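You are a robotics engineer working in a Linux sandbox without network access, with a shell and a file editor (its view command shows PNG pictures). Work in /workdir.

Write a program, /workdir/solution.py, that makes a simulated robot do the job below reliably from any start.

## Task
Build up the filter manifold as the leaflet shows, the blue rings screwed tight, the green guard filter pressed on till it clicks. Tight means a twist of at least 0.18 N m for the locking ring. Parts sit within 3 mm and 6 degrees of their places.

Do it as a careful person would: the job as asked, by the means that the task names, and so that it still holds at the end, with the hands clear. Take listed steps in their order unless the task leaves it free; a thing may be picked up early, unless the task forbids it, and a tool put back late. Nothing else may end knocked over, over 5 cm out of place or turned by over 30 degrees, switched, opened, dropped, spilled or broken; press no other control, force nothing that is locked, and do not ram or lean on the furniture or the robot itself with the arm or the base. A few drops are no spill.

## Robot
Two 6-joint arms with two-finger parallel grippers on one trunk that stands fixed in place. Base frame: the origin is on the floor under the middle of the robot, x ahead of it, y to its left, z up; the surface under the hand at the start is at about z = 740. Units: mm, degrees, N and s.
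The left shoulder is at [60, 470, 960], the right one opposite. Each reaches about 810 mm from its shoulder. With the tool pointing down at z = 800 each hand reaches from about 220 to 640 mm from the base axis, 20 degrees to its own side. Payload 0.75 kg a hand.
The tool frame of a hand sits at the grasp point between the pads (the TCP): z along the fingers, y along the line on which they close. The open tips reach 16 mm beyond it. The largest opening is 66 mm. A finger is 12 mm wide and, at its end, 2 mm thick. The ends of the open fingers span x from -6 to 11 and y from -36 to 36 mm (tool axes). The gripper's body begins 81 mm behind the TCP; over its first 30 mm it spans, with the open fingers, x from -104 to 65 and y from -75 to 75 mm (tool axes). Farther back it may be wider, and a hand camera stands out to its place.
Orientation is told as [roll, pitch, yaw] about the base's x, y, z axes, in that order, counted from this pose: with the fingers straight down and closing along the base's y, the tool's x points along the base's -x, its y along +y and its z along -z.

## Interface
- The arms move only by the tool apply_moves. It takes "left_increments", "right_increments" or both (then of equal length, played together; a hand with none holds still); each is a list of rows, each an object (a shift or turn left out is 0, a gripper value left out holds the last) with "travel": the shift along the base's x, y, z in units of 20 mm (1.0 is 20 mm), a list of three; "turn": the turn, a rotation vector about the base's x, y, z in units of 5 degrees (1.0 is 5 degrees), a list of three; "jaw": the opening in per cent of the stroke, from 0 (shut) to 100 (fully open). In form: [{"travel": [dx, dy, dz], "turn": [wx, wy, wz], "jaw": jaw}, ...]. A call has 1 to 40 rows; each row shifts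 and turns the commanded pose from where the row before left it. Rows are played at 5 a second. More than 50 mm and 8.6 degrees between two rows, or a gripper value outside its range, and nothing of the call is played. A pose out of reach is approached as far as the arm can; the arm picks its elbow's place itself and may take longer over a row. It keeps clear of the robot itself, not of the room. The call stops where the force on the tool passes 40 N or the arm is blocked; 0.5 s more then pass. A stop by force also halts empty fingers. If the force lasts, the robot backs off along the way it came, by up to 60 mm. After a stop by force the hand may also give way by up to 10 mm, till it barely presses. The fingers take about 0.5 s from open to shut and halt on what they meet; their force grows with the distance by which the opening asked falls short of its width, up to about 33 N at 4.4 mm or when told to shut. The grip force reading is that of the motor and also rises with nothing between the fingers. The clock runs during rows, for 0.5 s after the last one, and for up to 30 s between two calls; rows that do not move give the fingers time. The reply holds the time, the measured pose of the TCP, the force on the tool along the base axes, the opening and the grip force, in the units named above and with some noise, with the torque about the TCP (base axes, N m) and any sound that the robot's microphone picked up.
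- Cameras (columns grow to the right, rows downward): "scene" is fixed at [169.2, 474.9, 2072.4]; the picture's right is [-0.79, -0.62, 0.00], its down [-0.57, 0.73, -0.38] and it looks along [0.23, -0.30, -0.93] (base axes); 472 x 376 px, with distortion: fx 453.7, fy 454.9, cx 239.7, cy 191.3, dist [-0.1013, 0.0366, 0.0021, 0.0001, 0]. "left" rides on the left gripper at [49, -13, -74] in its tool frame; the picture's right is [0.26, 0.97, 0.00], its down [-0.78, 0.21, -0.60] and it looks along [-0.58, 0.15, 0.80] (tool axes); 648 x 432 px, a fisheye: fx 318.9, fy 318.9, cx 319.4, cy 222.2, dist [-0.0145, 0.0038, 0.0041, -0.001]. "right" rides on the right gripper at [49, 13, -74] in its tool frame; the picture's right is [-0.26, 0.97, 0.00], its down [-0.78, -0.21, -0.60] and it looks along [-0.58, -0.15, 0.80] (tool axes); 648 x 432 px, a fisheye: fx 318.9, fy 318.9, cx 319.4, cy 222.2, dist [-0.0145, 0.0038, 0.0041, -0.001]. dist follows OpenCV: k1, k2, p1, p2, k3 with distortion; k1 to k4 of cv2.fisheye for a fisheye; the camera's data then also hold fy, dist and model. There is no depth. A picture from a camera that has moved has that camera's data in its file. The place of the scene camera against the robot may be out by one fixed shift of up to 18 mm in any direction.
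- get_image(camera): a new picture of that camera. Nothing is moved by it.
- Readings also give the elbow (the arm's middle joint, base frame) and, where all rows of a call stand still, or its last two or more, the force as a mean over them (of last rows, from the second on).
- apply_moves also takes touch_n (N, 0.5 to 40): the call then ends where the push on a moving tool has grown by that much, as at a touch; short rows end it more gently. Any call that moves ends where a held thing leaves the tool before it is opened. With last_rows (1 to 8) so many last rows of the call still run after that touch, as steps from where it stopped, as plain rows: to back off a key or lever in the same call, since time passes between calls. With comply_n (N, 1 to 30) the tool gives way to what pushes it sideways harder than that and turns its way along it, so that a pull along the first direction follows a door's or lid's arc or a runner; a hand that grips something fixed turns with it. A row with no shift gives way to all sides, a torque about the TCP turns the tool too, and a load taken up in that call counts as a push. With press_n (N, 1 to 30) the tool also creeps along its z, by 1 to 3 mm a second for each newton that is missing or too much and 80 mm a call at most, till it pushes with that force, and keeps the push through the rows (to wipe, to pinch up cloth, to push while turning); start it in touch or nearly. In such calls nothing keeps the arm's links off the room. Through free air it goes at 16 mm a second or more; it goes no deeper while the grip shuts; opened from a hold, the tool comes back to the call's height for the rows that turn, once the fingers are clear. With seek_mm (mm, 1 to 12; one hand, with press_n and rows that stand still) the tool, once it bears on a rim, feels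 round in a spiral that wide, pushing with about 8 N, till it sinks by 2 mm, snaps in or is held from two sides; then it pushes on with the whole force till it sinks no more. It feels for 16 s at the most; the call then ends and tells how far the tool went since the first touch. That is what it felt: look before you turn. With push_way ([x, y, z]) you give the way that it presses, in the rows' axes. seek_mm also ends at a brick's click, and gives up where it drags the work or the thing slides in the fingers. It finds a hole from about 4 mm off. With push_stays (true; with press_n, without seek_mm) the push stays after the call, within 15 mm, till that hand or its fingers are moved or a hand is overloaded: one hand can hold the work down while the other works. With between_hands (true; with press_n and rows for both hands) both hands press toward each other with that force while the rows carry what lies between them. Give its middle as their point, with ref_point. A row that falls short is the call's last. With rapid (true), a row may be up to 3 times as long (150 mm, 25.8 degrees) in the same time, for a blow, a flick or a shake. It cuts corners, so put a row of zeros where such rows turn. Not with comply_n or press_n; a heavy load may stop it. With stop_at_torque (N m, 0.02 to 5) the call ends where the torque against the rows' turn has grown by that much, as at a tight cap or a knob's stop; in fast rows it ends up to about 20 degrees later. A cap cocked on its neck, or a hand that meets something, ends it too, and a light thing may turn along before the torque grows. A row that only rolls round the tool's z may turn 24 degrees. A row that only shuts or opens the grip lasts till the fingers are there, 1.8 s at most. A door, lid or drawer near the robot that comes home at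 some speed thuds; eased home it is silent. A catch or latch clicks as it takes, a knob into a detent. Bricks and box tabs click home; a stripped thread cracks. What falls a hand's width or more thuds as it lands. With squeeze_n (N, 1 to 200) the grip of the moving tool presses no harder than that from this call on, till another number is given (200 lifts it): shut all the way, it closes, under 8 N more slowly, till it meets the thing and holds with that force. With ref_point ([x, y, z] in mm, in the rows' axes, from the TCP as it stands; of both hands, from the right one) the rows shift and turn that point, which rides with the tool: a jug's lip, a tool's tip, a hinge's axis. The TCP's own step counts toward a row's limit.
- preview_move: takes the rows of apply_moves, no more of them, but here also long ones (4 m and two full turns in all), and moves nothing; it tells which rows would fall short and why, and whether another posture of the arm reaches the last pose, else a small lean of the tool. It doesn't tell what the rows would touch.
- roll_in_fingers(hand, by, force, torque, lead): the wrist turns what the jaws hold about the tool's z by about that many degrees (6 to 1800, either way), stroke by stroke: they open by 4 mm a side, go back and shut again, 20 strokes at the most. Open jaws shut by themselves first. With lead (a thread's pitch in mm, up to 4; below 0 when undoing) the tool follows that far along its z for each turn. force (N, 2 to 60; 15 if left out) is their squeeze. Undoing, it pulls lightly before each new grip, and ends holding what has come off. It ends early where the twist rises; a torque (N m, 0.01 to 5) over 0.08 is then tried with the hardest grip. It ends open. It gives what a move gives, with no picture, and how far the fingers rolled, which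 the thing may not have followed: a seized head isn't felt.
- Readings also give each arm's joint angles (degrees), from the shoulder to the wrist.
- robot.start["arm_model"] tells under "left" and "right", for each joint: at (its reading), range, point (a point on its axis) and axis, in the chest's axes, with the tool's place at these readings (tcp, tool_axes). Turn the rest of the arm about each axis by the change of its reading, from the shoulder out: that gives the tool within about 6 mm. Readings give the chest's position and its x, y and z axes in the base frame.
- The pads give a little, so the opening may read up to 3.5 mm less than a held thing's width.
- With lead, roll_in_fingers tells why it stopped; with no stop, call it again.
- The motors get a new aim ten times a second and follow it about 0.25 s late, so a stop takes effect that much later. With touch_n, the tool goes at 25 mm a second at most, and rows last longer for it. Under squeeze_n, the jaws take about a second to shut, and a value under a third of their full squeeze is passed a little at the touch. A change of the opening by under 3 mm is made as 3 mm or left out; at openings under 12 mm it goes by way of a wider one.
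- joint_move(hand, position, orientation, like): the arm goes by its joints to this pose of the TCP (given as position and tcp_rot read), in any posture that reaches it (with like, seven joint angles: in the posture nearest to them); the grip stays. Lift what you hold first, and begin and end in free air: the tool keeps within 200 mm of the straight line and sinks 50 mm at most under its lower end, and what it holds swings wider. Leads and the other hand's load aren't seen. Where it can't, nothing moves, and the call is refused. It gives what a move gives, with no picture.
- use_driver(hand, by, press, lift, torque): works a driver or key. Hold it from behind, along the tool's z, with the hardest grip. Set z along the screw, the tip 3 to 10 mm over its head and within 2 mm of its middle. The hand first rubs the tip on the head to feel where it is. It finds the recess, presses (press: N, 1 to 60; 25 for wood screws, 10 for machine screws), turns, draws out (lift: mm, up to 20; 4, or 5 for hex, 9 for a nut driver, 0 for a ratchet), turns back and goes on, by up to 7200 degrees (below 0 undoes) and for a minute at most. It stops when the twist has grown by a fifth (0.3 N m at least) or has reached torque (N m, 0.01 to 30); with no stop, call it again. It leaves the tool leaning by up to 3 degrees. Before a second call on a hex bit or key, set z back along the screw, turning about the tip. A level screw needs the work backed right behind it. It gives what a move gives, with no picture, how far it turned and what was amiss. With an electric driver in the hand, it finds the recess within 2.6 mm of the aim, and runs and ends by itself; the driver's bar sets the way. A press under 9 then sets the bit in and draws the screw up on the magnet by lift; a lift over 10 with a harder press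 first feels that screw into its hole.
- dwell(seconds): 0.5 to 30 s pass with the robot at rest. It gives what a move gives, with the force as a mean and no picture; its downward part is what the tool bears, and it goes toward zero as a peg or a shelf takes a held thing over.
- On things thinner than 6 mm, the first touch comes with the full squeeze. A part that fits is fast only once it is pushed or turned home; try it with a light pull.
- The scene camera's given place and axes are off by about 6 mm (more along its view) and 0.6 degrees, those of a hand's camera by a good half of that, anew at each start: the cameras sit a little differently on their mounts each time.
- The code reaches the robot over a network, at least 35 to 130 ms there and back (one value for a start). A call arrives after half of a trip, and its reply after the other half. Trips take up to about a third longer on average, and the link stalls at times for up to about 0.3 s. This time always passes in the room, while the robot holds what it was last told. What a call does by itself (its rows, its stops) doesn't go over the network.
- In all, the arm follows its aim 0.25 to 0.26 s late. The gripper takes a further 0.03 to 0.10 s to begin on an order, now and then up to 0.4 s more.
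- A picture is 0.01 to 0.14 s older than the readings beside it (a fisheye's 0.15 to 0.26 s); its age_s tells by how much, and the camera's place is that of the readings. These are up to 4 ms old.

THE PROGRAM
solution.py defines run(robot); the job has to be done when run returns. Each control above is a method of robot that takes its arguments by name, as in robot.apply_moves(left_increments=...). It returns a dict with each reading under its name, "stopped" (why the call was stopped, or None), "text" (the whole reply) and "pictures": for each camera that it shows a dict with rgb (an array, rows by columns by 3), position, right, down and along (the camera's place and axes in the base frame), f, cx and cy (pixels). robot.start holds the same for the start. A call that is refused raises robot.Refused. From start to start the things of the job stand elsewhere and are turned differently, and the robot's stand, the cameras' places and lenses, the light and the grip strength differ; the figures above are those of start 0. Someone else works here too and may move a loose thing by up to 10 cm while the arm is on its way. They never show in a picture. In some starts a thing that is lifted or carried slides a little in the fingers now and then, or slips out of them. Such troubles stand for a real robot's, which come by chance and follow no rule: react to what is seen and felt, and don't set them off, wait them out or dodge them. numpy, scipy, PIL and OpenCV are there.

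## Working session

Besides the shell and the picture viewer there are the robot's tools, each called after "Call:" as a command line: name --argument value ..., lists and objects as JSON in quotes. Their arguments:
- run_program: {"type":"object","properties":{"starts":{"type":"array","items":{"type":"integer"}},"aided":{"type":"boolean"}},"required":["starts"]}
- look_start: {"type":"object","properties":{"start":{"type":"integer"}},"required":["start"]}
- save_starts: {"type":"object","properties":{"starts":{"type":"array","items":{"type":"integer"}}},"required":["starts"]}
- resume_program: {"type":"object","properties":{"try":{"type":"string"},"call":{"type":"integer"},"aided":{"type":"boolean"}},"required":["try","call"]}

Start 0 reads:
time: 0.0
left_position: [419.1, 221.8, 997.9]
left_tcp_rot: [0.5, 0.6, -0.2]
left_contact_force: [1.2, 0.2, -0.2]
left_ft_torque: [-0.06, -0.01, -0.01]
left_gripper_width: 66.0
left_gripper_force: 0.0
left_joint angles: [34.7, 16.3, 0.0, 80.2, 0.0, 84.4, 34.5]
left_elbow: [176.3, 390.1, 1230.9]
right_position: [328.8, -128.2, 1056.5]
right_tcp_rot: [-0.7, 0.4, 0.2]
right_contact_force: [1.0, 0.1, -0.2]
right_ft_torque: [-0.03, -0.02, 0.0]
right_gripper_width: 66.0
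right_gripper_force: 0.0
right_joint angles: [51.9, 15.7, 0.0, 69.8, 0.0, 95.3, 51.6]
right_elbow: [145.1, -361.0, 1233.0]
chest position: [-0.0, 0.0, 960.1]
chest axes: [[1.0, -0.0002, 0.0], [0.0002, 1.0, 0.0], [0.0, 0.0, 1.0]]
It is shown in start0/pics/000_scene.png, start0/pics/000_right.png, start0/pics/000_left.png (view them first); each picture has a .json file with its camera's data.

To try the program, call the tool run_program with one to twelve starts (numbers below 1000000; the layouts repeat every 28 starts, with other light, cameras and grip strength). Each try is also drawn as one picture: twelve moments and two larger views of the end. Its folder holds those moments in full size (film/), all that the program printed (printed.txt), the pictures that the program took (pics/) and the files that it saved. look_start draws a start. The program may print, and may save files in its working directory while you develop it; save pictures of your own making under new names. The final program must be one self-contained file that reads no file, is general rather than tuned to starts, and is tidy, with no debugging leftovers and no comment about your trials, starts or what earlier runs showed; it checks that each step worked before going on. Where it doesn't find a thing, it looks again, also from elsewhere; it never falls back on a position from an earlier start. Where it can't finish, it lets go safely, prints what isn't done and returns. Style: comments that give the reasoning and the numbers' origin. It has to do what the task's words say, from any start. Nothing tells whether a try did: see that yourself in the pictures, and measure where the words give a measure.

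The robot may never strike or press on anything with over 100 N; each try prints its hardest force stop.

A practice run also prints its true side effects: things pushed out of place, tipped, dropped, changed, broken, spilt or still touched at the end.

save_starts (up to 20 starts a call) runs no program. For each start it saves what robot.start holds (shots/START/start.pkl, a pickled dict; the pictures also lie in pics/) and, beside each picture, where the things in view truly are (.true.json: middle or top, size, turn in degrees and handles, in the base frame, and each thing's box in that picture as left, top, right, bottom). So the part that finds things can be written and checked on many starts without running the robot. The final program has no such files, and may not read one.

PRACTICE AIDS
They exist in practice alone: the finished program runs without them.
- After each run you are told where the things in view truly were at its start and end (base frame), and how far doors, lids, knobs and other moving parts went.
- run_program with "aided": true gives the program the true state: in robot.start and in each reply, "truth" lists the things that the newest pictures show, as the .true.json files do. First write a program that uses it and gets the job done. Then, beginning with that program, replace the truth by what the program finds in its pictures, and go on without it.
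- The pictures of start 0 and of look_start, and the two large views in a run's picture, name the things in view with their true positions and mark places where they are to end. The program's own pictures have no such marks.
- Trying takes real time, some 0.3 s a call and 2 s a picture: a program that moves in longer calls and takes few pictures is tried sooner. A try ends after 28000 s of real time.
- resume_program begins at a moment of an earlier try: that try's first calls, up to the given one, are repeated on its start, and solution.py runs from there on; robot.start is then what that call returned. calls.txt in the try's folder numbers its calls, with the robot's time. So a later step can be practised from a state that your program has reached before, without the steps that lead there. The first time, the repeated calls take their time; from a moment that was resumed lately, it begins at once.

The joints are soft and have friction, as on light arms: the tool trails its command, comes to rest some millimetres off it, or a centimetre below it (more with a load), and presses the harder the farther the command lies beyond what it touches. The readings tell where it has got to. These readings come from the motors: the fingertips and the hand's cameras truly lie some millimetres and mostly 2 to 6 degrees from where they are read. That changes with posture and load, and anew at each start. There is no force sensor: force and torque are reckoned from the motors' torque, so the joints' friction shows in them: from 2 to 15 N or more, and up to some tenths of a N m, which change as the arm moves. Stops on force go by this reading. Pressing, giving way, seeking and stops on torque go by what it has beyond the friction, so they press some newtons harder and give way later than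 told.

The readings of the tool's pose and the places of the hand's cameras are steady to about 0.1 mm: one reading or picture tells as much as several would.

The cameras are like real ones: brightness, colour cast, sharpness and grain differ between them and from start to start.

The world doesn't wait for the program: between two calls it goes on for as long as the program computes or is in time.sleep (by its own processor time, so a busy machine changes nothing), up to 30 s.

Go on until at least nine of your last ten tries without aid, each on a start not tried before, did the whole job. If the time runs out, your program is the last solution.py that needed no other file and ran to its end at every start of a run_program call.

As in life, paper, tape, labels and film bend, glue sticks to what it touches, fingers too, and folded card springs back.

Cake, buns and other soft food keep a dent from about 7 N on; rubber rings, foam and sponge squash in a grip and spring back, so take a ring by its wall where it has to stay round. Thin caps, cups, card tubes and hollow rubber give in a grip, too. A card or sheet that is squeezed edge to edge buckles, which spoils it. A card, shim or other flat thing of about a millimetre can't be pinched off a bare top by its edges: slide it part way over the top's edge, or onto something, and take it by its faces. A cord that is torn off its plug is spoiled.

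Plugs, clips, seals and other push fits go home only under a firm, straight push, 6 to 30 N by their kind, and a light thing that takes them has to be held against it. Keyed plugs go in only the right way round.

```bash
cd /workdir; ls -laR . | head -50; cat start0/pics/*.json; nproc; free -g; python3 -V; python3 -c "import cv2, scipy, numpy; print(cv2.__version__, scipy.__version__, numpy.__version__)"
```

```text
.:
total 16
drwxr-xr-x  4 agent agent 4096 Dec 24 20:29 .
drwxr-xr-x 22 root  root  4096 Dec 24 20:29 ..
drwxr-xr-x  2 agent agent 4096 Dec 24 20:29 pics
drwxr-xr-x  3 agent agent 4096 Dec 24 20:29 start0

./pics:
total 8
drwxr-xr-x 2 agent agent 4096 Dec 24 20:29 .
drwxr-xr-x 4 agent agent 4096 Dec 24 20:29 ..

./start0:
total 12
drwxr-xr-x 3 agent agent 4096 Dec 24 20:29 .
drwxr-xr-x 4 agent agent 4096 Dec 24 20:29 ..
drwxr-xr-x 2 agent agent 4096 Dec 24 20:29 pics

./start0/pics:
total 1168
drwxr-xr-x 2 agent agent   4096 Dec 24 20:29 .
drwxr-xr-x 3 agent agent   4096 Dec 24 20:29 ..
-rw-r--r-- 1 agent agent    272 Jan  1  1970 000_left.json
-rw-r--r-- 1 agent agent 408999 Jan  1  1970 000_left.png
-rw-r--r-- 1 agent agent    273 Jan  1  1970 000_right.json
-rw-r--r-- 1 agent agent 450252 Jan  1  1970 000_right.png
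-rw-r--r-- 1 agent agent    274 Jan  1  1970 000_scene.json
-rw-r--r-- 1 agent agent 312750 Jan  1  1970 000_scene.png
{"position": [371.5, 208.3, 1072.5], "right": [-0.2536, 0.9672, 0.0103], "down": [0.7831, 0.1991, 0.5892], "along": [0.5679, 0.1574, -0.8079], "f": 318.9, "cx": 319.4, "cy": 222.2, "fy": 318.9, "dist": [-0.0145, 0.0038, 0.0041, -0.001], "model": "fisheye", "age_s": 0.178}{"position": [281.0, -115.3, 1130.0], "right": [0.252, 0.9676, -0.0147], "down": [0.781, -0.1944, 0.5935], "along": [0.5714, -0.1609, -0.8048], "f": 318.9, "cx": 319.4, "cy": 222.2, "fy": 318.9, "dist": [-0.0145, 0.0038, 0.0041, -0.001], "model": "fisheye", "age_s": 0.219}{"position": [169.2, 474.9, 2072.4], "right": [-0.7873, -0.6166, 0.0], "down": [-0.5711, 0.7293, -0.3767], "along": [0.2322, -0.2966, -0.9263], "f": 453.7, "cx": 239.7, "cy": 191.3, "fy": 454.9, "dist": [-0.1013, 0.0366, 0.0021, 0.0001, 0], "model": "radial", "age_s": 0.08}2
               total        used        free      shared  buff/cache   available
Mem:               3           0           3           0           0           3
Swap:              0           0           0
Python 3.13.15
4.12.0 1.16.1 2.3.5
```

View /workdir/start0/pics/000_scene.png

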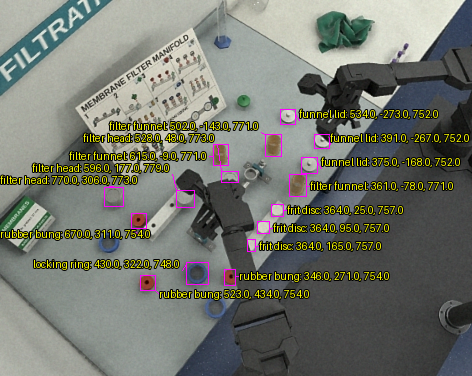

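View /workdir/start0/pics/000_left.png

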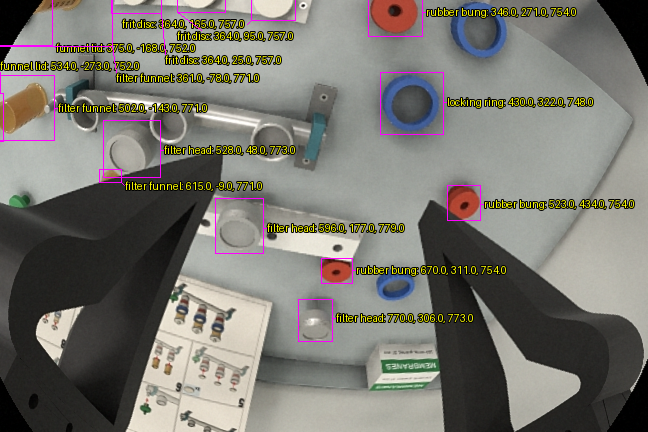

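View /workdir/start0/pics/000_right.png

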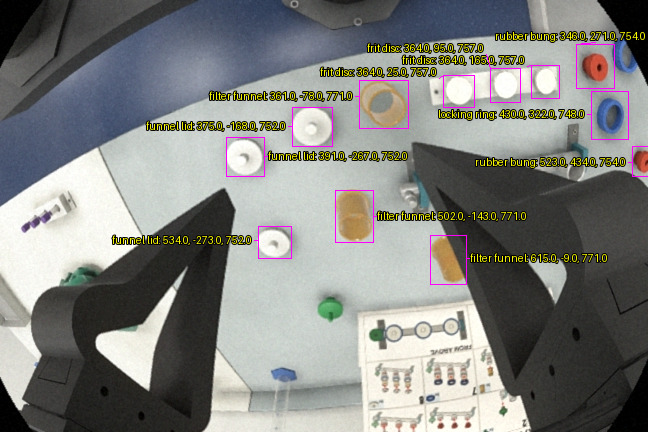

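Call:
save_starts --starts '[0,1,2,3,4,5,6,7,8,9,10,11,12,13]'

```text
shots/0: start.pkl, pics/000_scene.true.json, pics/000_right.true.json, pics/000_left.true.json
shots/1: start.pkl, pics/000_scene.true.json, pics/000_right.true.json, pics/000_left.true.json
shots/2: start.pkl, pics/000_scene.true.json, pics/000_right.true.json, pics/000_left.true.json
shots/3: start.pkl, pics/000_scene.true.json, pics/000_right.true.json, pics/000_left.true.json
shots/4: start.pkl, pics/000_scene.true.json, pics/000_right.true.json, pics/000_left.true.json
shots/5: start.pkl, pics/000_scene.true.json, pics/000_right.true.json, pics/000_left.true.json
shots/6: start.pkl, pics/000_scene.true.json, pics/000_right.true.json, pics/000_left.true.json
shots/7: start.pkl, pics/000_scene.true.json, pics/000_right.true.json, pics/000_left.true.json
shots/8: start.pkl, pics/000_scene.true.json, pics/000_right.true.json, pics/000_left.true.json
shots/9: start.pkl, pics/000_scene.true.json, pics/000_right.true.json, pics/000_left.true.json
shots/10: start.pkl, pics/000_scene.true.json, pics/000_right.true.json, pics/000_left.true.json
shots/11: start.pkl, pics/000_scene.true.json, pics/000_right.true.json, pics/000_left.true.json
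shots/12: start.pkl, pics/000_scene.true.json, pics/000_right.true.json, pics/000_left.true.json
shots/13: start.pkl, pics/000_scene.true.json, pics/000_right.true.json, pics/000_left.true.json
```

Call:
save_starts --starts '[14,15,16,17,18,19,20,21,22,23,24,25,26,27]'

```text
shots/14: start.pkl, pics/000_scene.true.json, pics/000_right.true.json, pics/000_left.true.json
shots/15: start.pkl, pics/000_scene.true.json, pics/000_right.true.json, pics/000_left.true.json
shots/16: start.pkl, pics/000_scene.true.json, pics/000_right.true.json, pics/000_left.true.json
shots/17: start.pkl, pics/000_scene.true.json, pics/000_right.true.json, pics/000_left.true.json
shots/18: start.pkl, pics/000_scene.true.json, pics/000_right.true.json, pics/000_left.true.json
shots/19: start.pkl, pics/000_scene.true.json, pics/000_right.true.json, pics/000_left.true.json
shots/20: start.pkl, pics/000_scene.true.json, pics/000_right.true.json, pics/000_left.true.json
shots/21: start.pkl, pics/000_scene.true.json, pics/000_right.true.json, pics/000_left.true.json
shots/22: start.pkl, pics/000_scene.true.json, pics/000_right.true.json, pics/000_left.true.json
shots/23: start.pkl, pics/000_scene.true.json, pics/000_right.true.json, pics/000_left.true.json
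shots/24: start.pkl, pics/000_scene.true.json, pics/000_right.true.json, pics/000_left.true.json
shots/25: start.pkl, pics/000_scene.true.json, pics/000_right.true.json, pics/000_left.true.json
shots/26: start.pkl, pics/000_scene.true.json, pics/000_right.true.json, pics/000_left.true.json
shots/27: start.pkl, pics/000_scene.true.json, pics/000_right.true.json, pics/000_left.true.json
```

```bash
cd /workdir; ls -R shots/0 pics; cat shots/0/pics/000_scene.true.json; echo; python3 -c "
import pickle
s=pickle.load(open('shots/0/start.pkl','rb'))
for k,v in s.items():
    if k=='pictures':
        for c,p in v.items(): print(c,{a:(b if a!='rgb' else b.shape) for a,b in p.items()})
    else: print(k,repr(v))
"
```

```text
pics:

shots/0:
pics
start.pkl

shots/0/pics:
000_left.json
000_left.png
000_left.true.json
000_right.json
000_right.png
000_right.true.json
000_scene.json
000_scene.png
000_scene.true.json
{"time_s": 0.0, "things": [{"name": "rubber bung", "centre": [670.0, 311.0, 754.0], "size": [42.0, 42.0, 28.0], "yaw": 127.0, "tilt": 0, "foot_top_z": [740.0, 768.0], "box": [131, 213, 146, 228]}, {"name": "filter head", "centre": [770.0, 306.0, 773.0], "size": [50.0, 50.0, 66.0], "yaw": -19.0, "tilt": 0, "foot_top_z": [740.0, 806.0], "box": [104, 187, 123, 206]}, {"name": "frit disc", "centre": [364.0, 165.0, 757.0], "size": [36.0, 36.0, 6.0], "yaw": -90.0, "tilt": 0, "foot_top_z": [754.0, 760.0], "box": [247, 239, 255, 251]}, {"name": "filter funnel", "centre": [615.0, -9.0, 771.0], "size": [49.0, 49.0, 62.0], "yaw": 128.0, "tilt": 0, "foot_top_z": [740.0, 802.0], "box": [213, 144, 228, 165]}, {"name": "funnel lid", "centre": [534.0, -273.0, 752.0], "size": [50.0, 50.0, 25.0], "yaw": -50.0, "tilt": 0, "foot_top_z": [740.0, 765.0], "box": [280, 109, 295, 124]}, {"name":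 "rubber bung", "centre": [523.0, 434.0, 754.0], "size": [42.0, 42.0, 28.0], "yaw": -124.0, "tilt": 0, "foot_top_z": [740.0, 768.0], "box": [140, 275, 155, 290]}, {"name": "filter head", "centre": [528.0, 48.0, 773.0], "size": [50.0, 50.0, 66.0], "yaw": 162.0, "tilt": 0, "foot_top_z": [740.0, 806.0], "box": [221, 171, 238, 182]}, {"name": "frit disc", "centre": [364.0, 95.0, 757.0], "size": [36.0, 36.0, 6.0], "yaw": -90.0, "tilt": 0, "foot_top_z": [754.0, 760.0], "box": [257, 221, 269, 233]}, {"name": "filter funnel", "centre": [502.0, -143.0, 771.0], "size": [49.0, 49.0, 62.0], "yaw": 122.0, "tilt": 0, "foot_top_z": [740.0, 802.0], "box": [265, 134, 281, 156]}, {"name": "funnel lid", "centre": [375.0, -168.0, 752.0], "size": [50.0, 50.0, 25.0], "yaw": -68.0, "tilt": 0, "foot_top_z": [740.0, 765.0], "box": [301, 157, 317, 173]}, {"name": "rubber bung", "centre": [346.0, 271.0, 754.0], "size": [42.0, 42.0, 28.0], "yaw": -153.0, "tilt": 0, "foot_top_z": [740.0, 768.0], "box": [224, 269, 235, 285]}, {"name": "filter head", "centre": [596.0, 177.0, 779.0], "size": [50.0, 50.0, 66.0], "yaw": -140.0, "tilt": 1, "foot_top_z": [745.0, 812.0], "box": [176, 190, 194, 207]}, {"name": "frit disc", "centre": [364.0, 25.0, 757.0], "size": [36.0, 36.0, 6.0], "yaw": -90.0, "tilt": 0, "foot_top_z": [754.0, 760.0], "box": [271, 204, 283, 216]}, {"name": "filter funnel", "centre": [361.0, -78.0, 771.0], "size": [49.0, 49.0, 62.0], "yaw": 122.0, "tilt": 0, "foot_top_z": [740.0, 802.0], "box": [289, 174, 306, 196]}, {"name": "funnel lid", "centre": [391.0, -267.0, 752.0], "size": [50.0, 50.0, 25.0], "yaw": -102.0, "tilt": 0, "foot_top_z": [740.0, 765.0], "box": [314, 134, 329, 148]}, {"name": "locking ring", "centre": [430.0, 322.0, 748.0], "size": [59.0, 59.0, 17.0], "yaw": 24.0, "tilt": 0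, "foot_top_z": [740.0, 757.0], "box": [186, 262, 208, 284]}]}
stopped None
text 'time: 0.0\nleft_position: [419.1, 221.8, 997.9]\nleft_tcp_rot: [0.5, 0.6, -0.2]\nleft_contact_force: [1.2, 0.2, -0.2]\nleft_ft_torque: [-0.06, -0.01, -0.01]\nleft_gripper_width: 66.0\nleft_gripper_force: 0.0\nleft_joint angles: [34.7, 16.3, 0.0, 80.2, 0.0, 84.4, 34.5]\nleft_elbow: [176.3, 390.1, 1230.9]\nright_position: [328.8, -128.2, 1056.5]\nright_tcp_rot: [-0.7, 0.4, 0.2]\nright_contact_force: [1.0, 0.1, -0.2]\nright_ft_torque: [-0.03, -0.02, 0.0]\nright_gripper_width: 66.0\nright_gripper_force: 0.0\nright_joint angles: [51.9, 15.7, 0.0, 69.8, 0.0, 95.3, 51.6]\nright_elbow: [145.1, -361.0, 1233.0]\nchest position: [-0.0, 0.0, 960.1]\nchest axes: [[1.0, -0.0002, 0.0], [0.0002, 1.0, 0.0], [0.0, 0.0, 1.0]]'
time 0.0
left_position [419.1, 221.8, 997.9]
left_tcp_rot [0.5, 0.6, -0.2]
left_contact_force [1.2, 0.2, -0.2]
left_ft_torque [-0.06, -0.01, -0.01]
left_gripper_width 66.0
left_gripper_force 0.0
left_joint angles [34.7, 16.3, 0.0, 80.2, 0.0, 84.4, 34.5]
left_elbow [176.3, 390.1, 1230.9]
right_position [328.8, -128.2, 1056.5]
right_tcp_rot [-0.7, 0.4, 0.2]
right_contact_force [1.0, 0.1, -0.2]
right_ft_torque [-0.03, -0.02, 0.0]
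right_gripper_width 66.0
right_gripper_force 0.0
right_joint angles [51.9, 15.7, 0.0, 69.8, 0.0, 95.3, 51.6]
right_elbow [145.1, -361.0, 1233.0]
chest position [-0.0, 0.0, 960.1]
chest axes [[1.0, -0.0002, 0.0], [0.0002, 1.0, 0.0], [0.0, 0.0, 1.0]]
scene {'position': array([ 169.2,  474.9, 2072.4]), 'right': array([-0.7873, -0.6166,  0.    ]), 'down': array([-0.5711,  0.7293, -0.3767]), 'along': array([ 0.2322, -0.2966, -0.9263]), 'f': 453.7, 'cx': 239.7, 'cy': 191.3, 'fy': 454.9, 'dist': array([-1.013e-01,  3.660e-02,  2.100e-03,  1.000e-04,  0.000e+00]), 'model': 'radial', 'age_s': 0.08, 'rgb': (376, 472, 3)}
right {'position': array([ 281. , -115.3, 1130. ]), 'right': array([ 0.252 ,  0.9676, -0.0147]), 'down': array([ 0.781 , -0.1944,  0.5935]), 'along': array([ 0.5714, -0.1609, -0.8048]), 'f': 318.9, 'cx': 319.4, 'cy': 222.2, 'fy': 318.9, 'dist': array([-0.0145,  0.0038,  0.0041, -0.001 ]), 'model': 'fisheye', 'age_s': 0.219, 'rgb': (432, 648, 3)}
left {'position': array([ 371.5,  208.3, 1072.5]), 'right': array([-0.2536,  0.9672,  0.0103]), 'down': array([0.7831, 0.1991, 0.5892]), 'along': array([ 0.5679,  0.1574, -0.8079]), 'f': 318.9, 'cx': 319.4, 'cy': 222.2, 'fy': 318.9, 'dist': array([-0.0145,  0.0038,  0.0041, -0.001 ]), 'model': 'fisheye', 'age_s': 0.178, 'rgb': (432, 648, 3)}
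arm_model {'left': {'at': [34.68, 16.27, 0.0, 80.16, -0.04, 84.44, 34.47], 'range': [[-175.0, 175.0], [-104.0, 70.0], [0.0, 0.0], [2.0, 178.0], [-175.0, 175.0], [-105.0, 126.0], [-175.0, 175.0]], 'point': [[60.0, 470.0, -48.0], [60.0, 470.0, 0.0], [60.0, 470.0, 0.0], [176.1, 389.6, 271.3], [339.6, 276.6, 248.9], [421.3, 220.0, 237.7], [420.0, 221.0, 133.0]], 'axis': [[0.0, 0.0, -1.0], [0.569, 0.8223, 0.0], [0.0, 0.0, 0.0], [0.569, 0.8223, 0.0], [-0.8172, 0.5654, 0.112], [0.5691, 0.8223, 0.0007], [0.012, -0.0091, 0.9999]], 'slides': [False, False, False, False, False, False, False], 'tcp': [419.0, 221.8, 38.0], 'tool_axes': [[-0.9999, 0.0029, 0.0112], [0.003, 1.0, 0.0091], [-0.0112, 0.0091, -0.9999]]}, 'right': {'at': [51.86, 15.71, 0.0, 69.82, -0.04, 95.31, 51.58], 'range': [[-175.0, 175.0], [-104.0, 70.0], [0.0, 0.0], [2.0, 178.0], [-175.0, 175.0], [-105.0, 126.0], [-175.0, 175.0]], 'point': [[60.0, -470.0, -48.1], [60.0, -470.0, 0.0], [60.0, -470.0, 0.0], [145.6, -361.0, 272.7], [268.7, -204.2, 288.3], [330.3, -125.8, 296.1], [329.4, -127.1, 191.3]], 'axis': [[0.0, 0.0, 1.0], [-0.7865, 0.6176, 0.0], [0.0, 0.0, 0.0], [-0.7865, 0.6176, 0.0], [0.6158, 0.7841, 0.078], [-0.7864, 0.6177, -0.0008], [-0.0084, -0.0119, -0.9999]], 'slides': [False, False, False, False, False, False, False], 'tcp': [328.7, -128.2, 96.3], 'tool_axes': [[-1.0, -0.0039, 0.0077], [-0.004, 0.9999, -0.0119], [-0.0076, -0.0119, -0.9999]]}}
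```

```bash
cd /workdir; python3 -c "
import cv2,numpy as np
for n in ['scene','left','right']:
    im=cv2.imread(f'shots/0/pics/000_{n}.png')
    cv2.imwrite(f'/tmp/v_{n}.png',cv2.resize(im,None,fx=3 if n=='scene' else 2.2,fy=3 if n=='scene' else 2.2,interpolation=cv2.INTER_CUBIC))
"
python3 - <<'E'
import json,glob
for s in range(28):
    seen={}
    for c in ['scene','left','right']:
        for t in json.load(open(f'/workdir/shots/{s}/pics/000_{c}.true.json'))['things']:
            seen[(t['name'],tuple(t['centre']))]=t
    if s<4:
        for k in sorted(seen): 
            t=seen[k]; print(s,{a:b for a,b in t.items() if a!='box'})
    import collections
    print(s,collections.Counter(k[0] for k in seen))
E
```

```text
0 {'name': 'filter funnel', 'centre': [361.0, -78.0, 771.0], 'size': [49.0, 49.0, 62.0], 'yaw': 122.0, 'tilt': 0, 'foot_top_z': [740.0, 802.0]}
0 {'name': 'filter funnel', 'centre': [502.0, -143.0, 771.0], 'size': [49.0, 49.0, 62.0], 'yaw': 122.0, 'tilt': 0, 'foot_top_z': [740.0, 802.0]}
0 {'name': 'filter funnel', 'centre': [615.0, -9.0, 771.0], 'size': [49.0, 49.0, 62.0], 'yaw': 128.0, 'tilt': 0, 'foot_top_z': [740.0, 802.0]}
0 {'name': 'filter head', 'centre': [528.0, 48.0, 773.0], 'size': [50.0, 50.0, 66.0], 'yaw': 162.0, 'tilt': 0, 'foot_top_z': [740.0, 806.0]}
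0 {'name': 'filter head', 'centre': [596.0, 177.0, 779.0], 'size': [50.0, 50.0, 66.0], 'yaw': -140.0, 'tilt': 1, 'foot_top_z': [745.0, 812.0]}
0 {'name': 'filter head', 'centre': [770.0, 306.0, 773.0], 'size': [50.0, 50.0, 66.0], 'yaw': -19.0, 'tilt': 0, 'foot_top_z': [740.0, 806.0]}
0 {'name': 'frit disc', 'centre': [364.0, 25.0, 757.0], 'size': [36.0, 36.0, 6.0], 'yaw': -90.0, 'tilt': 0, 'foot_top_z': [754.0, 760.0]}
0 {'name': 'frit disc', 'centre': [364.0, 95.0, 757.0], 'size': [36.0, 36.0, 6.0], 'yaw': -90.0, 'tilt': 0, 'foot_top_z': [754.0, 760.0]}
0 {'name': 'frit disc', 'centre': [364.0, 165.0, 757.0], 'size': [36.0, 36.0, 6.0], 'yaw': -90.0, 'tilt': 0, 'foot_top_z': [754.0, 760.0]}
0 {'name': 'funnel lid', 'centre': [375.0, -168.0, 752.0], 'size': [50.0, 50.0, 25.0], 'yaw': -68.0, 'tilt': 0, 'foot_top_z': [740.0, 765.0]}
0 {'name': 'funnel lid', 'centre': [391.0, -267.0, 752.0], 'size': [50.0, 50.0, 25.0], 'yaw': -102.0, 'tilt': 0, 'foot_top_z': [740.0, 765.0]}
0 {'name': 'funnel lid', 'centre': [534.0, -273.0, 752.0], 'size': [50.0, 50.0, 25.0], 'yaw': -50.0, 'tilt': 0, 'foot_top_z': [740.0, 765.0]}
0 {'name': 'locking ring', 'centre': [430.0, 322.0, 748.0], 'size': [59.0, 59.0, 17.0], 'yaw': 24.0, 'tilt': 0, 'foot_top_z': [740.0, 757.0]}
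0 {'name': 'rubber bung', 'centre': [346.0, 271.0, 754.0], 'size': [42.0, 42.0, 28.0], 'yaw': -153.0, 'tilt': 0, 'foot_top_z': [740.0, 768.0]}
0 {'name': 'rubber bung', 'centre': [523.0, 434.0, 754.0], 'size': [42.0, 42.0, 28.0], 'yaw': -124.0, 'tilt': 0, 'foot_top_z': [740.0, 768.0]}
0 {'name': 'rubber bung', 'centre': [670.0, 311.0, 754.0], 'size': [42.0, 42.0, 28.0], 'yaw': 127.0, 'tilt': 0, 'foot_top_z': [740.0, 768.0]}
0 Counter({'rubber bung': 3, 'filter head': 3, 'frit disc': 3, 'filter funnel': 3, 'funnel lid': 3, 'locking ring': 1})
1 {'name': 'filter funnel', 'centre': [316.0, -159.0, 771.0], 'size': [49.0, 49.0, 62.0], 'yaw': -42.0, 'tilt': 0, 'foot_top_z': [740.0, 802.0]}
1 {'name': 'filter funnel', 'centre': [472.0, -133.0, 771.0], 'size': [49.0, 49.0, 62.0], 'yaw': 135.0, 'tilt': 0, 'foot_top_z': [740.0, 802.0]}
1 {'name': 'filter funnel', 'centre': [477.0, 17.0, 771.0], 'size': [49.0, 49.0, 62.0], 'yaw': -98.0, 'tilt': 0, 'foot_top_z': [740.0, 802.0]}
1 {'name': 'filter head', 'centre': [434.0, 475.0, 773.0], 'size': [50.0, 50.0, 66.0], 'yaw': 30.0, 'tilt': 0, 'foot_top_z': [740.0, 806.0]}
1 {'name': 'filter head', 'centre': [454.0, 358.0, 773.0], 'size': [50.0, 50.0, 66.0], 'yaw': -67.0, 'tilt': 180, 'foot_top_z': [740.0, 806.0]}
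1 {'name': 'filter head', 'centre': [623.0, 44.0, 773.0], 'size': [50.0, 50.0, 66.0], 'yaw': 30.0, 'tilt': 0, 'foot_top_z': [740.0, 806.0]}
1 {'name': 'frit disc', 'centre': [314.0, 25.0, 757.0], 'size': [36.0, 36.0, 6.0], 'yaw': -90.0, 'tilt': 0, 'foot_top_z': [754.0, 760.0]}
1 {'name': 'frit disc', 'centre': [314.0, 95.0, 757.0], 'size': [36.0, 36.0, 6.0], 'yaw': -90.0, 'tilt': 0, 'foot_top_z': [754.0, 760.0]}
1 {'name': 'frit disc', 'centre': [314.0, 165.0, 757.0], 'size': [36.0, 36.0, 6.0], 'yaw': -90.0, 'tilt': 0, 'foot_top_z': [754.0, 760.0]}
1 {'name': 'funnel lid', 'centre': [359.0, -406.0, 752.0], 'size': [50.0, 50.0, 25.0], 'yaw': 75.0, 'tilt': 0, 'foot_top_z': [740.0, 765.0]}
1 {'name': 'funnel lid', 'centre': [424.0, -266.0, 752.0], 'size': [50.0, 50.0, 25.0], 'yaw': -4.0, 'tilt': 0, 'foot_top_z': [740.0, 765.0]}
1 {'name': 'funnel lid', 'centre': [572.0, -251.0, 752.0], 'size': [50.0, 50.0, 25.0], 'yaw': -176.0, 'tilt': 0, 'foot_top_z': [740.0, 765.0]}
1 {'name': 'locking ring', 'centre': [501.0, 388.0, 748.0], 'size': [59.0, 59.0, 17.0], 'yaw': 42.0, 'tilt': 0, 'foot_top_z': [740.0, 757.0]}
1 {'name': 'rubber bung', 'centre': [294.0, 411.0, 754.0], 'size': [42.0, 42.0, 28.0], 'yaw': 72.0, 'tilt': 0, 'foot_top_z': [740.0, 768.0]}
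1 {'name': 'rubber bung', 'centre': [373.0, 357.0, 754.0], 'size': [42.0, 42.0, 28.0], 'yaw': 91.0, 'tilt': 0, 'foot_top_z': [740.0, 768.0]}
1 {'name': 'rubber bung', 'centre': [390.0, 103.0, 754.0], 'size': [42.0, 42.0, 28.0], 'yaw': -24.0, 'tilt': 0, 'foot_top_z': [740.0, 768.0]}
1 Counter({'rubber bung': 3, 'filter head': 3, 'frit disc': 3, 'filter funnel': 3, 'funnel lid': 3, 'locking ring': 1})
2 {'name': 'filter funnel', 'centre': [400.0, -170.0, 771.0], 'size': [49.0, 49.0, 62.0], 'yaw': -1.0, 'tilt': 0, 'foot_top_z': [740.0, 802.0]}
2 {'name': 'filter funnel', 'centre': [584.0, -29.0, 771.0], 'size': [49.0, 49.0, 62.0], 'yaw': 107.0, 'tilt': 0, 'foot_top_z': [740.0, 802.0]}
2 {'name': 'filter funnel', 'centre': [610.0, -181.0, 771.0], 'size': [49.0, 49.0, 62.0], 'yaw': 4.0, 'tilt': 0, 'foot_top_z': [740.0, 802.0]}
2 {'name': 'filter head', 'centre': [520.0, 323.0, 773.0], 'size': [50.0, 50.0, 66.0], 'yaw': 71.0, 'tilt': 0, 'foot_top_z': [740.0, 806.0]}
2 {'name': 'filter head', 'centre': [571.0, 52.0, 773.0], 'size': [50.0, 50.0, 66.0], 'yaw': 74.0, 'tilt': 0, 'foot_top_z': [740.0, 806.0]}
2 {'name': 'filter head', 'centre': [660.0, 468.0, 773.0], 'size': [50.0, 50.0, 66.0], 'yaw': 88.0, 'tilt': 0, 'foot_top_z': [740.0, 806.0]}
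2 {'name': 'frit disc', 'centre': [364.0, -25.0, 757.0], 'size': [36.0, 36.0, 6.0], 'yaw': -90.0, 'tilt': 0, 'foot_top_z': [754.0, 760.0]}
2 {'name': 'frit disc', 'centre': [364.0, 45.0, 757.0], 'size': [36.0, 36.0, 6.0], 'yaw': -90.0, 'tilt': 0, 'foot_top_z': [754.0, 760.0]}
2 {'name': 'frit disc', 'centre': [364.0, 115.0, 757.0], 'size': [36.0, 36.0, 6.0], 'yaw': -90.0, 'tilt': 0, 'foot_top_z': [754.0, 760.0]}
2 {'name': 'funnel lid', 'centre': [366.0, -312.0, 752.0], 'size': [50.0, 50.0, 25.0], 'yaw': 59.0, 'tilt': 0, 'foot_top_z': [740.0, 765.0]}
2 {'name': 'funnel lid', 'centre': [466.0, -308.0, 752.0], 'size': [50.0, 50.0, 25.0], 'yaw': 166.0, 'tilt': 0, 'foot_top_z': [740.0, 765.0]}
2 {'name': 'funnel lid', 'centre': [495.0, -180.0, 752.0], 'size': [50.0, 50.0, 25.0], 'yaw': -66.0, 'tilt': 0, 'foot_top_z': [740.0, 765.0]}
2 {'name': 'locking ring', 'centre': [713.0, 353.0, 748.0], 'size': [59.0, 59.0, 17.0], 'yaw': -94.0, 'tilt': 0, 'foot_top_z': [740.0, 757.0]}
2 {'name': 'rubber bung', 'centre': [369.0, 488.0, 754.0], 'size': [42.0, 42.0, 28.0], 'yaw': 178.0, 'tilt': 0, 'foot_top_z': [740.0, 768.0]}
2 {'name': 'rubber bung', 'centre': [415.0, 308.0, 754.0], 'size': [42.0, 42.0, 28.0], 'yaw': -26.0, 'tilt': 0, 'foot_top_z': [740.0, 768.0]}
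2 {'name': 'rubber bung', 'centre': [543.0, 212.0, 754.0], 'size': [42.0, 42.0, 28.0], 'yaw': -162.0, 'tilt': 0, 'foot_top_z': [740.0, 768.0]}
2 Counter({'rubber bung': 3, 'filter head': 3, 'frit disc': 3, 'filter funnel': 3, 'funnel lid': 3, 'locking ring': 1})
3 {'name': 'filter funnel', 'centre': [376.0, -296.0, 771.0], 'size': [49.0, 49.0, 62.0], 'yaw': 91.0, 'tilt': 0, 'foot_top_z': [740.0, 802.0]}
3 {'name': 'filter funnel', 'centre': [555.0, -239.0, 771.0], 'size': [49.0, 49.0, 62.0], 'yaw': -166.0, 'tilt': 0, 'foot_top_z': [740.0, 802.0]}
3 {'name': 'filter funnel', 'centre': [600.0, -145.0, 771.0], 'size': [49.0, 49.0, 62.0], 'yaw': 115.0, 'tilt': 0, 'foot_top_z': [740.0, 802.0]}
3 {'name': 'filter head', 'centre': [398.0, 93.0, 773.0], 'size': [50.0, 50.0, 66.0], 'yaw': 19.0, 'tilt': 0, 'foot_top_z': [740.0, 806.0]}
3 {'name': 'filter head', 'centre': [516.0, 269.0, 759.0], 'size': [50.0, 50.0, 66.0], 'yaw': -47.0, 'tilt': 61, 'foot_top_z': [714.0, 805.0]}
3 {'name': 'filter head', 'centre': [571.0, -26.0, 773.0], 'size': [50.0, 50.0, 66.0], 'yaw': 160.0, 'tilt': 0, 'foot_top_z': [740.0, 806.0]}
3 {'name': 'frit disc', 'centre': [314.0, -25.0, 757.0], 'size': [36.0, 36.0, 6.0], 'yaw': -90.0, 'tilt': 0, 'foot_top_z': [754.0, 760.0]}
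3 {'name': 'frit disc', 'centre': [314.0, 115.0, 757.0], 'size': [36.0, 36.0, 6.0], 'yaw': -90.0, 'tilt': 0, 'foot_top_z': [754.0, 760.0]}
3 {'name': 'frit disc', 'centre': [315.0, 55.0, 757.0], 'size': [36.0, 36.0, 6.0], 'yaw': -92.0, 'tilt': 0, 'foot_top_z': [754.0, 760.0]}
3 {'name': 'funnel lid', 'centre': [331.0, -391.0, 752.0], 'size': [50.0, 50.0, 25.0], 'yaw': 119.0, 'tilt': 0, 'foot_top_z': [740.0, 765.0]}
3 {'name': 'funnel lid', 'centre': [436.0, -184.0, 752.0], 'size': [50.0, 50.0, 25.0], 'yaw': 55.0, 'tilt': 0, 'foot_top_z': [740.0, 765.0]}
3 {'name': 'funnel lid', 'centre': [473.0, -22.0, 752.0], 'size': [50.0, 50.0, 25.0], 'yaw': -106.0, 'tilt': 0, 'foot_top_z': [740.0, 765.0]}
3 {'name': 'locking ring', 'centre': [354.0, 404.0, 748.0], 'size': [59.0, 59.0, 17.0], 'yaw': -68.0, 'tilt': 0, 'foot_top_z': [740.0, 757.0]}
3 {'name': 'locking ring', 'centre': [435.0, 551.0, 748.0], 'size': [59.0, 59.0, 17.0], 'yaw': 171.0, 'tilt': 0, 'foot_top_z': [740.0, 757.0]}
3 {'name': 'rubber bung', 'centre': [327.0, 277.0, 754.0], 'size': [42.0, 42.0, 28.0], 'yaw': 126.0, 'tilt': 0, 'foot_top_z': [740.0, 768.0]}
3 {'name': 'rubber bung', 'centre': [542.0, 437.0, 754.0], 'size': [42.0, 42.0, 28.0], 'yaw': 103.0, 'tilt': 0, 'foot_top_z': [740.0, 768.0]}
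3 Counter({'filter head': 3, 'frit disc': 3, 'filter funnel': 3, 'funnel lid': 3, 'rubber bung': 2, 'locking ring': 2})
4 Counter({'rubber bung': 3, 'filter head': 3, 'frit disc': 3, 'filter funnel': 3, 'funnel lid': 3, 'locking ring': 1})
5 Counter({'rubber bung': 3, 'filter head': 3, 'frit disc': 3, 'filter funnel': 3, 'funnel lid': 3, 'locking ring': 1})
6 Counter({'rubber bung': 3, 'filter head': 3, 'frit disc': 3, 'filter funnel': 3, 'funnel lid': 3, 'locking ring': 1})
7 Counter({'rubber bung': 3, 'filter head': 3, 'frit disc': 3, 'filter funnel': 3, 'funnel lid': 3, 'locking ring': 1})
8 Counter({'rubber bung': 3, 'filter head': 3, 'frit disc': 3, 'filter funnel': 3, 'funnel lid': 3, 'locking ring': 1})
9 Counter({'rubber bung': 3, 'filter head': 3, 'frit disc': 3, 'filter funnel': 3, 'funnel lid': 3, 'locking ring': 1})
10 Counter({'rubber bung': 3, 'filter head': 3, 'frit disc': 3, 'filter funnel': 3, 'funnel lid': 3, 'locking ring': 1})
11 Counter({'rubber bung': 3, 'filter head': 3, 'frit disc': 3, 'filter funnel': 3, 'funnel lid': 3, 'locking ring': 1})
12 Counter({'rubber bung': 3, 'filter head': 3, 'frit disc': 3, 'filter funnel': 3, 'funnel lid': 3, 'locking ring': 1})
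13 Counter({'rubber bung': 3, 'filter head': 3, 'frit disc': 3, 'filter funnel': 3, 'funnel lid': 3, 'locking ring': 1})
14 Counter({'rubber bung': 3, 'filter head': 3, 'frit disc': 3, 'filter funnel': 3, 'funnel lid': 3, 'locking ring': 1})
15 Counter({'rubber bung': 3, 'filter head': 3, 'frit disc': 3, 'filter funnel': 3, 'funnel lid': 3, 'locking ring': 1})
16 Counter({'rubber bung': 3, 'filter head': 3, 'frit disc': 3, 'filter funnel': 3, 'funnel lid': 3, 'locking ring': 1})
17 Counter({'rubber bung': 3, 'filter head': 3, 'frit disc': 3, 'filter funnel': 3, 'funnel lid': 3, 'locking ring': 1})
18 Counter({'rubber bung': 3, 'filter head': 3, 'frit disc': 3, 'filter funnel': 3, 'funnel lid': 3, 'locking ring': 1})
19 Counter({'rubber bung': 3, 'filter head': 3, 'frit disc': 3, 'filter funnel': 3, 'funnel lid': 3, 'locking ring': 1})
20 Counter({'rubber bung': 3, 'filter head': 3, 'frit disc': 3, 'filter funnel': 3, 'funnel lid': 3, 'locking ring': 1})
21 Counter({'rubber bung': 3, 'filter head': 3, 'frit disc': 3, 'filter funnel': 3, 'funnel lid': 3, 'locking ring': 1})
22 Counter({'rubber bung': 3, 'filter head': 3, 'frit disc': 3, 'filter funnel': 3, 'funnel lid': 3, 'locking ring': 1})
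23 Counter({'rubber bung': 3, 'filter head': 3, 'frit disc': 3, 'funnel lid': 3, 'filter funnel': 2, 'locking ring': 2})
24 Counter({'rubber bung': 3, 'filter head': 3, 'frit disc': 3, 'filter funnel': 3, 'funnel lid': 3, 'locking ring': 1})
25 Counter({'rubber bung': 3, 'filter head': 3, 'frit disc': 3, 'filter funnel': 3, 'funnel lid': 3, 'locking ring': 1})
26 Counter({'rubber bung': 3, 'filter head': 3, 'frit disc': 3, 'filter funnel': 3, 'funnel lid': 3, 'locking ring': 1})
27 Counter({'rubber bung': 3, 'filter head': 3, 'frit disc': 3, 'filter funnel': 3, 'funnel lid': 3, 'locking ring': 1})
```

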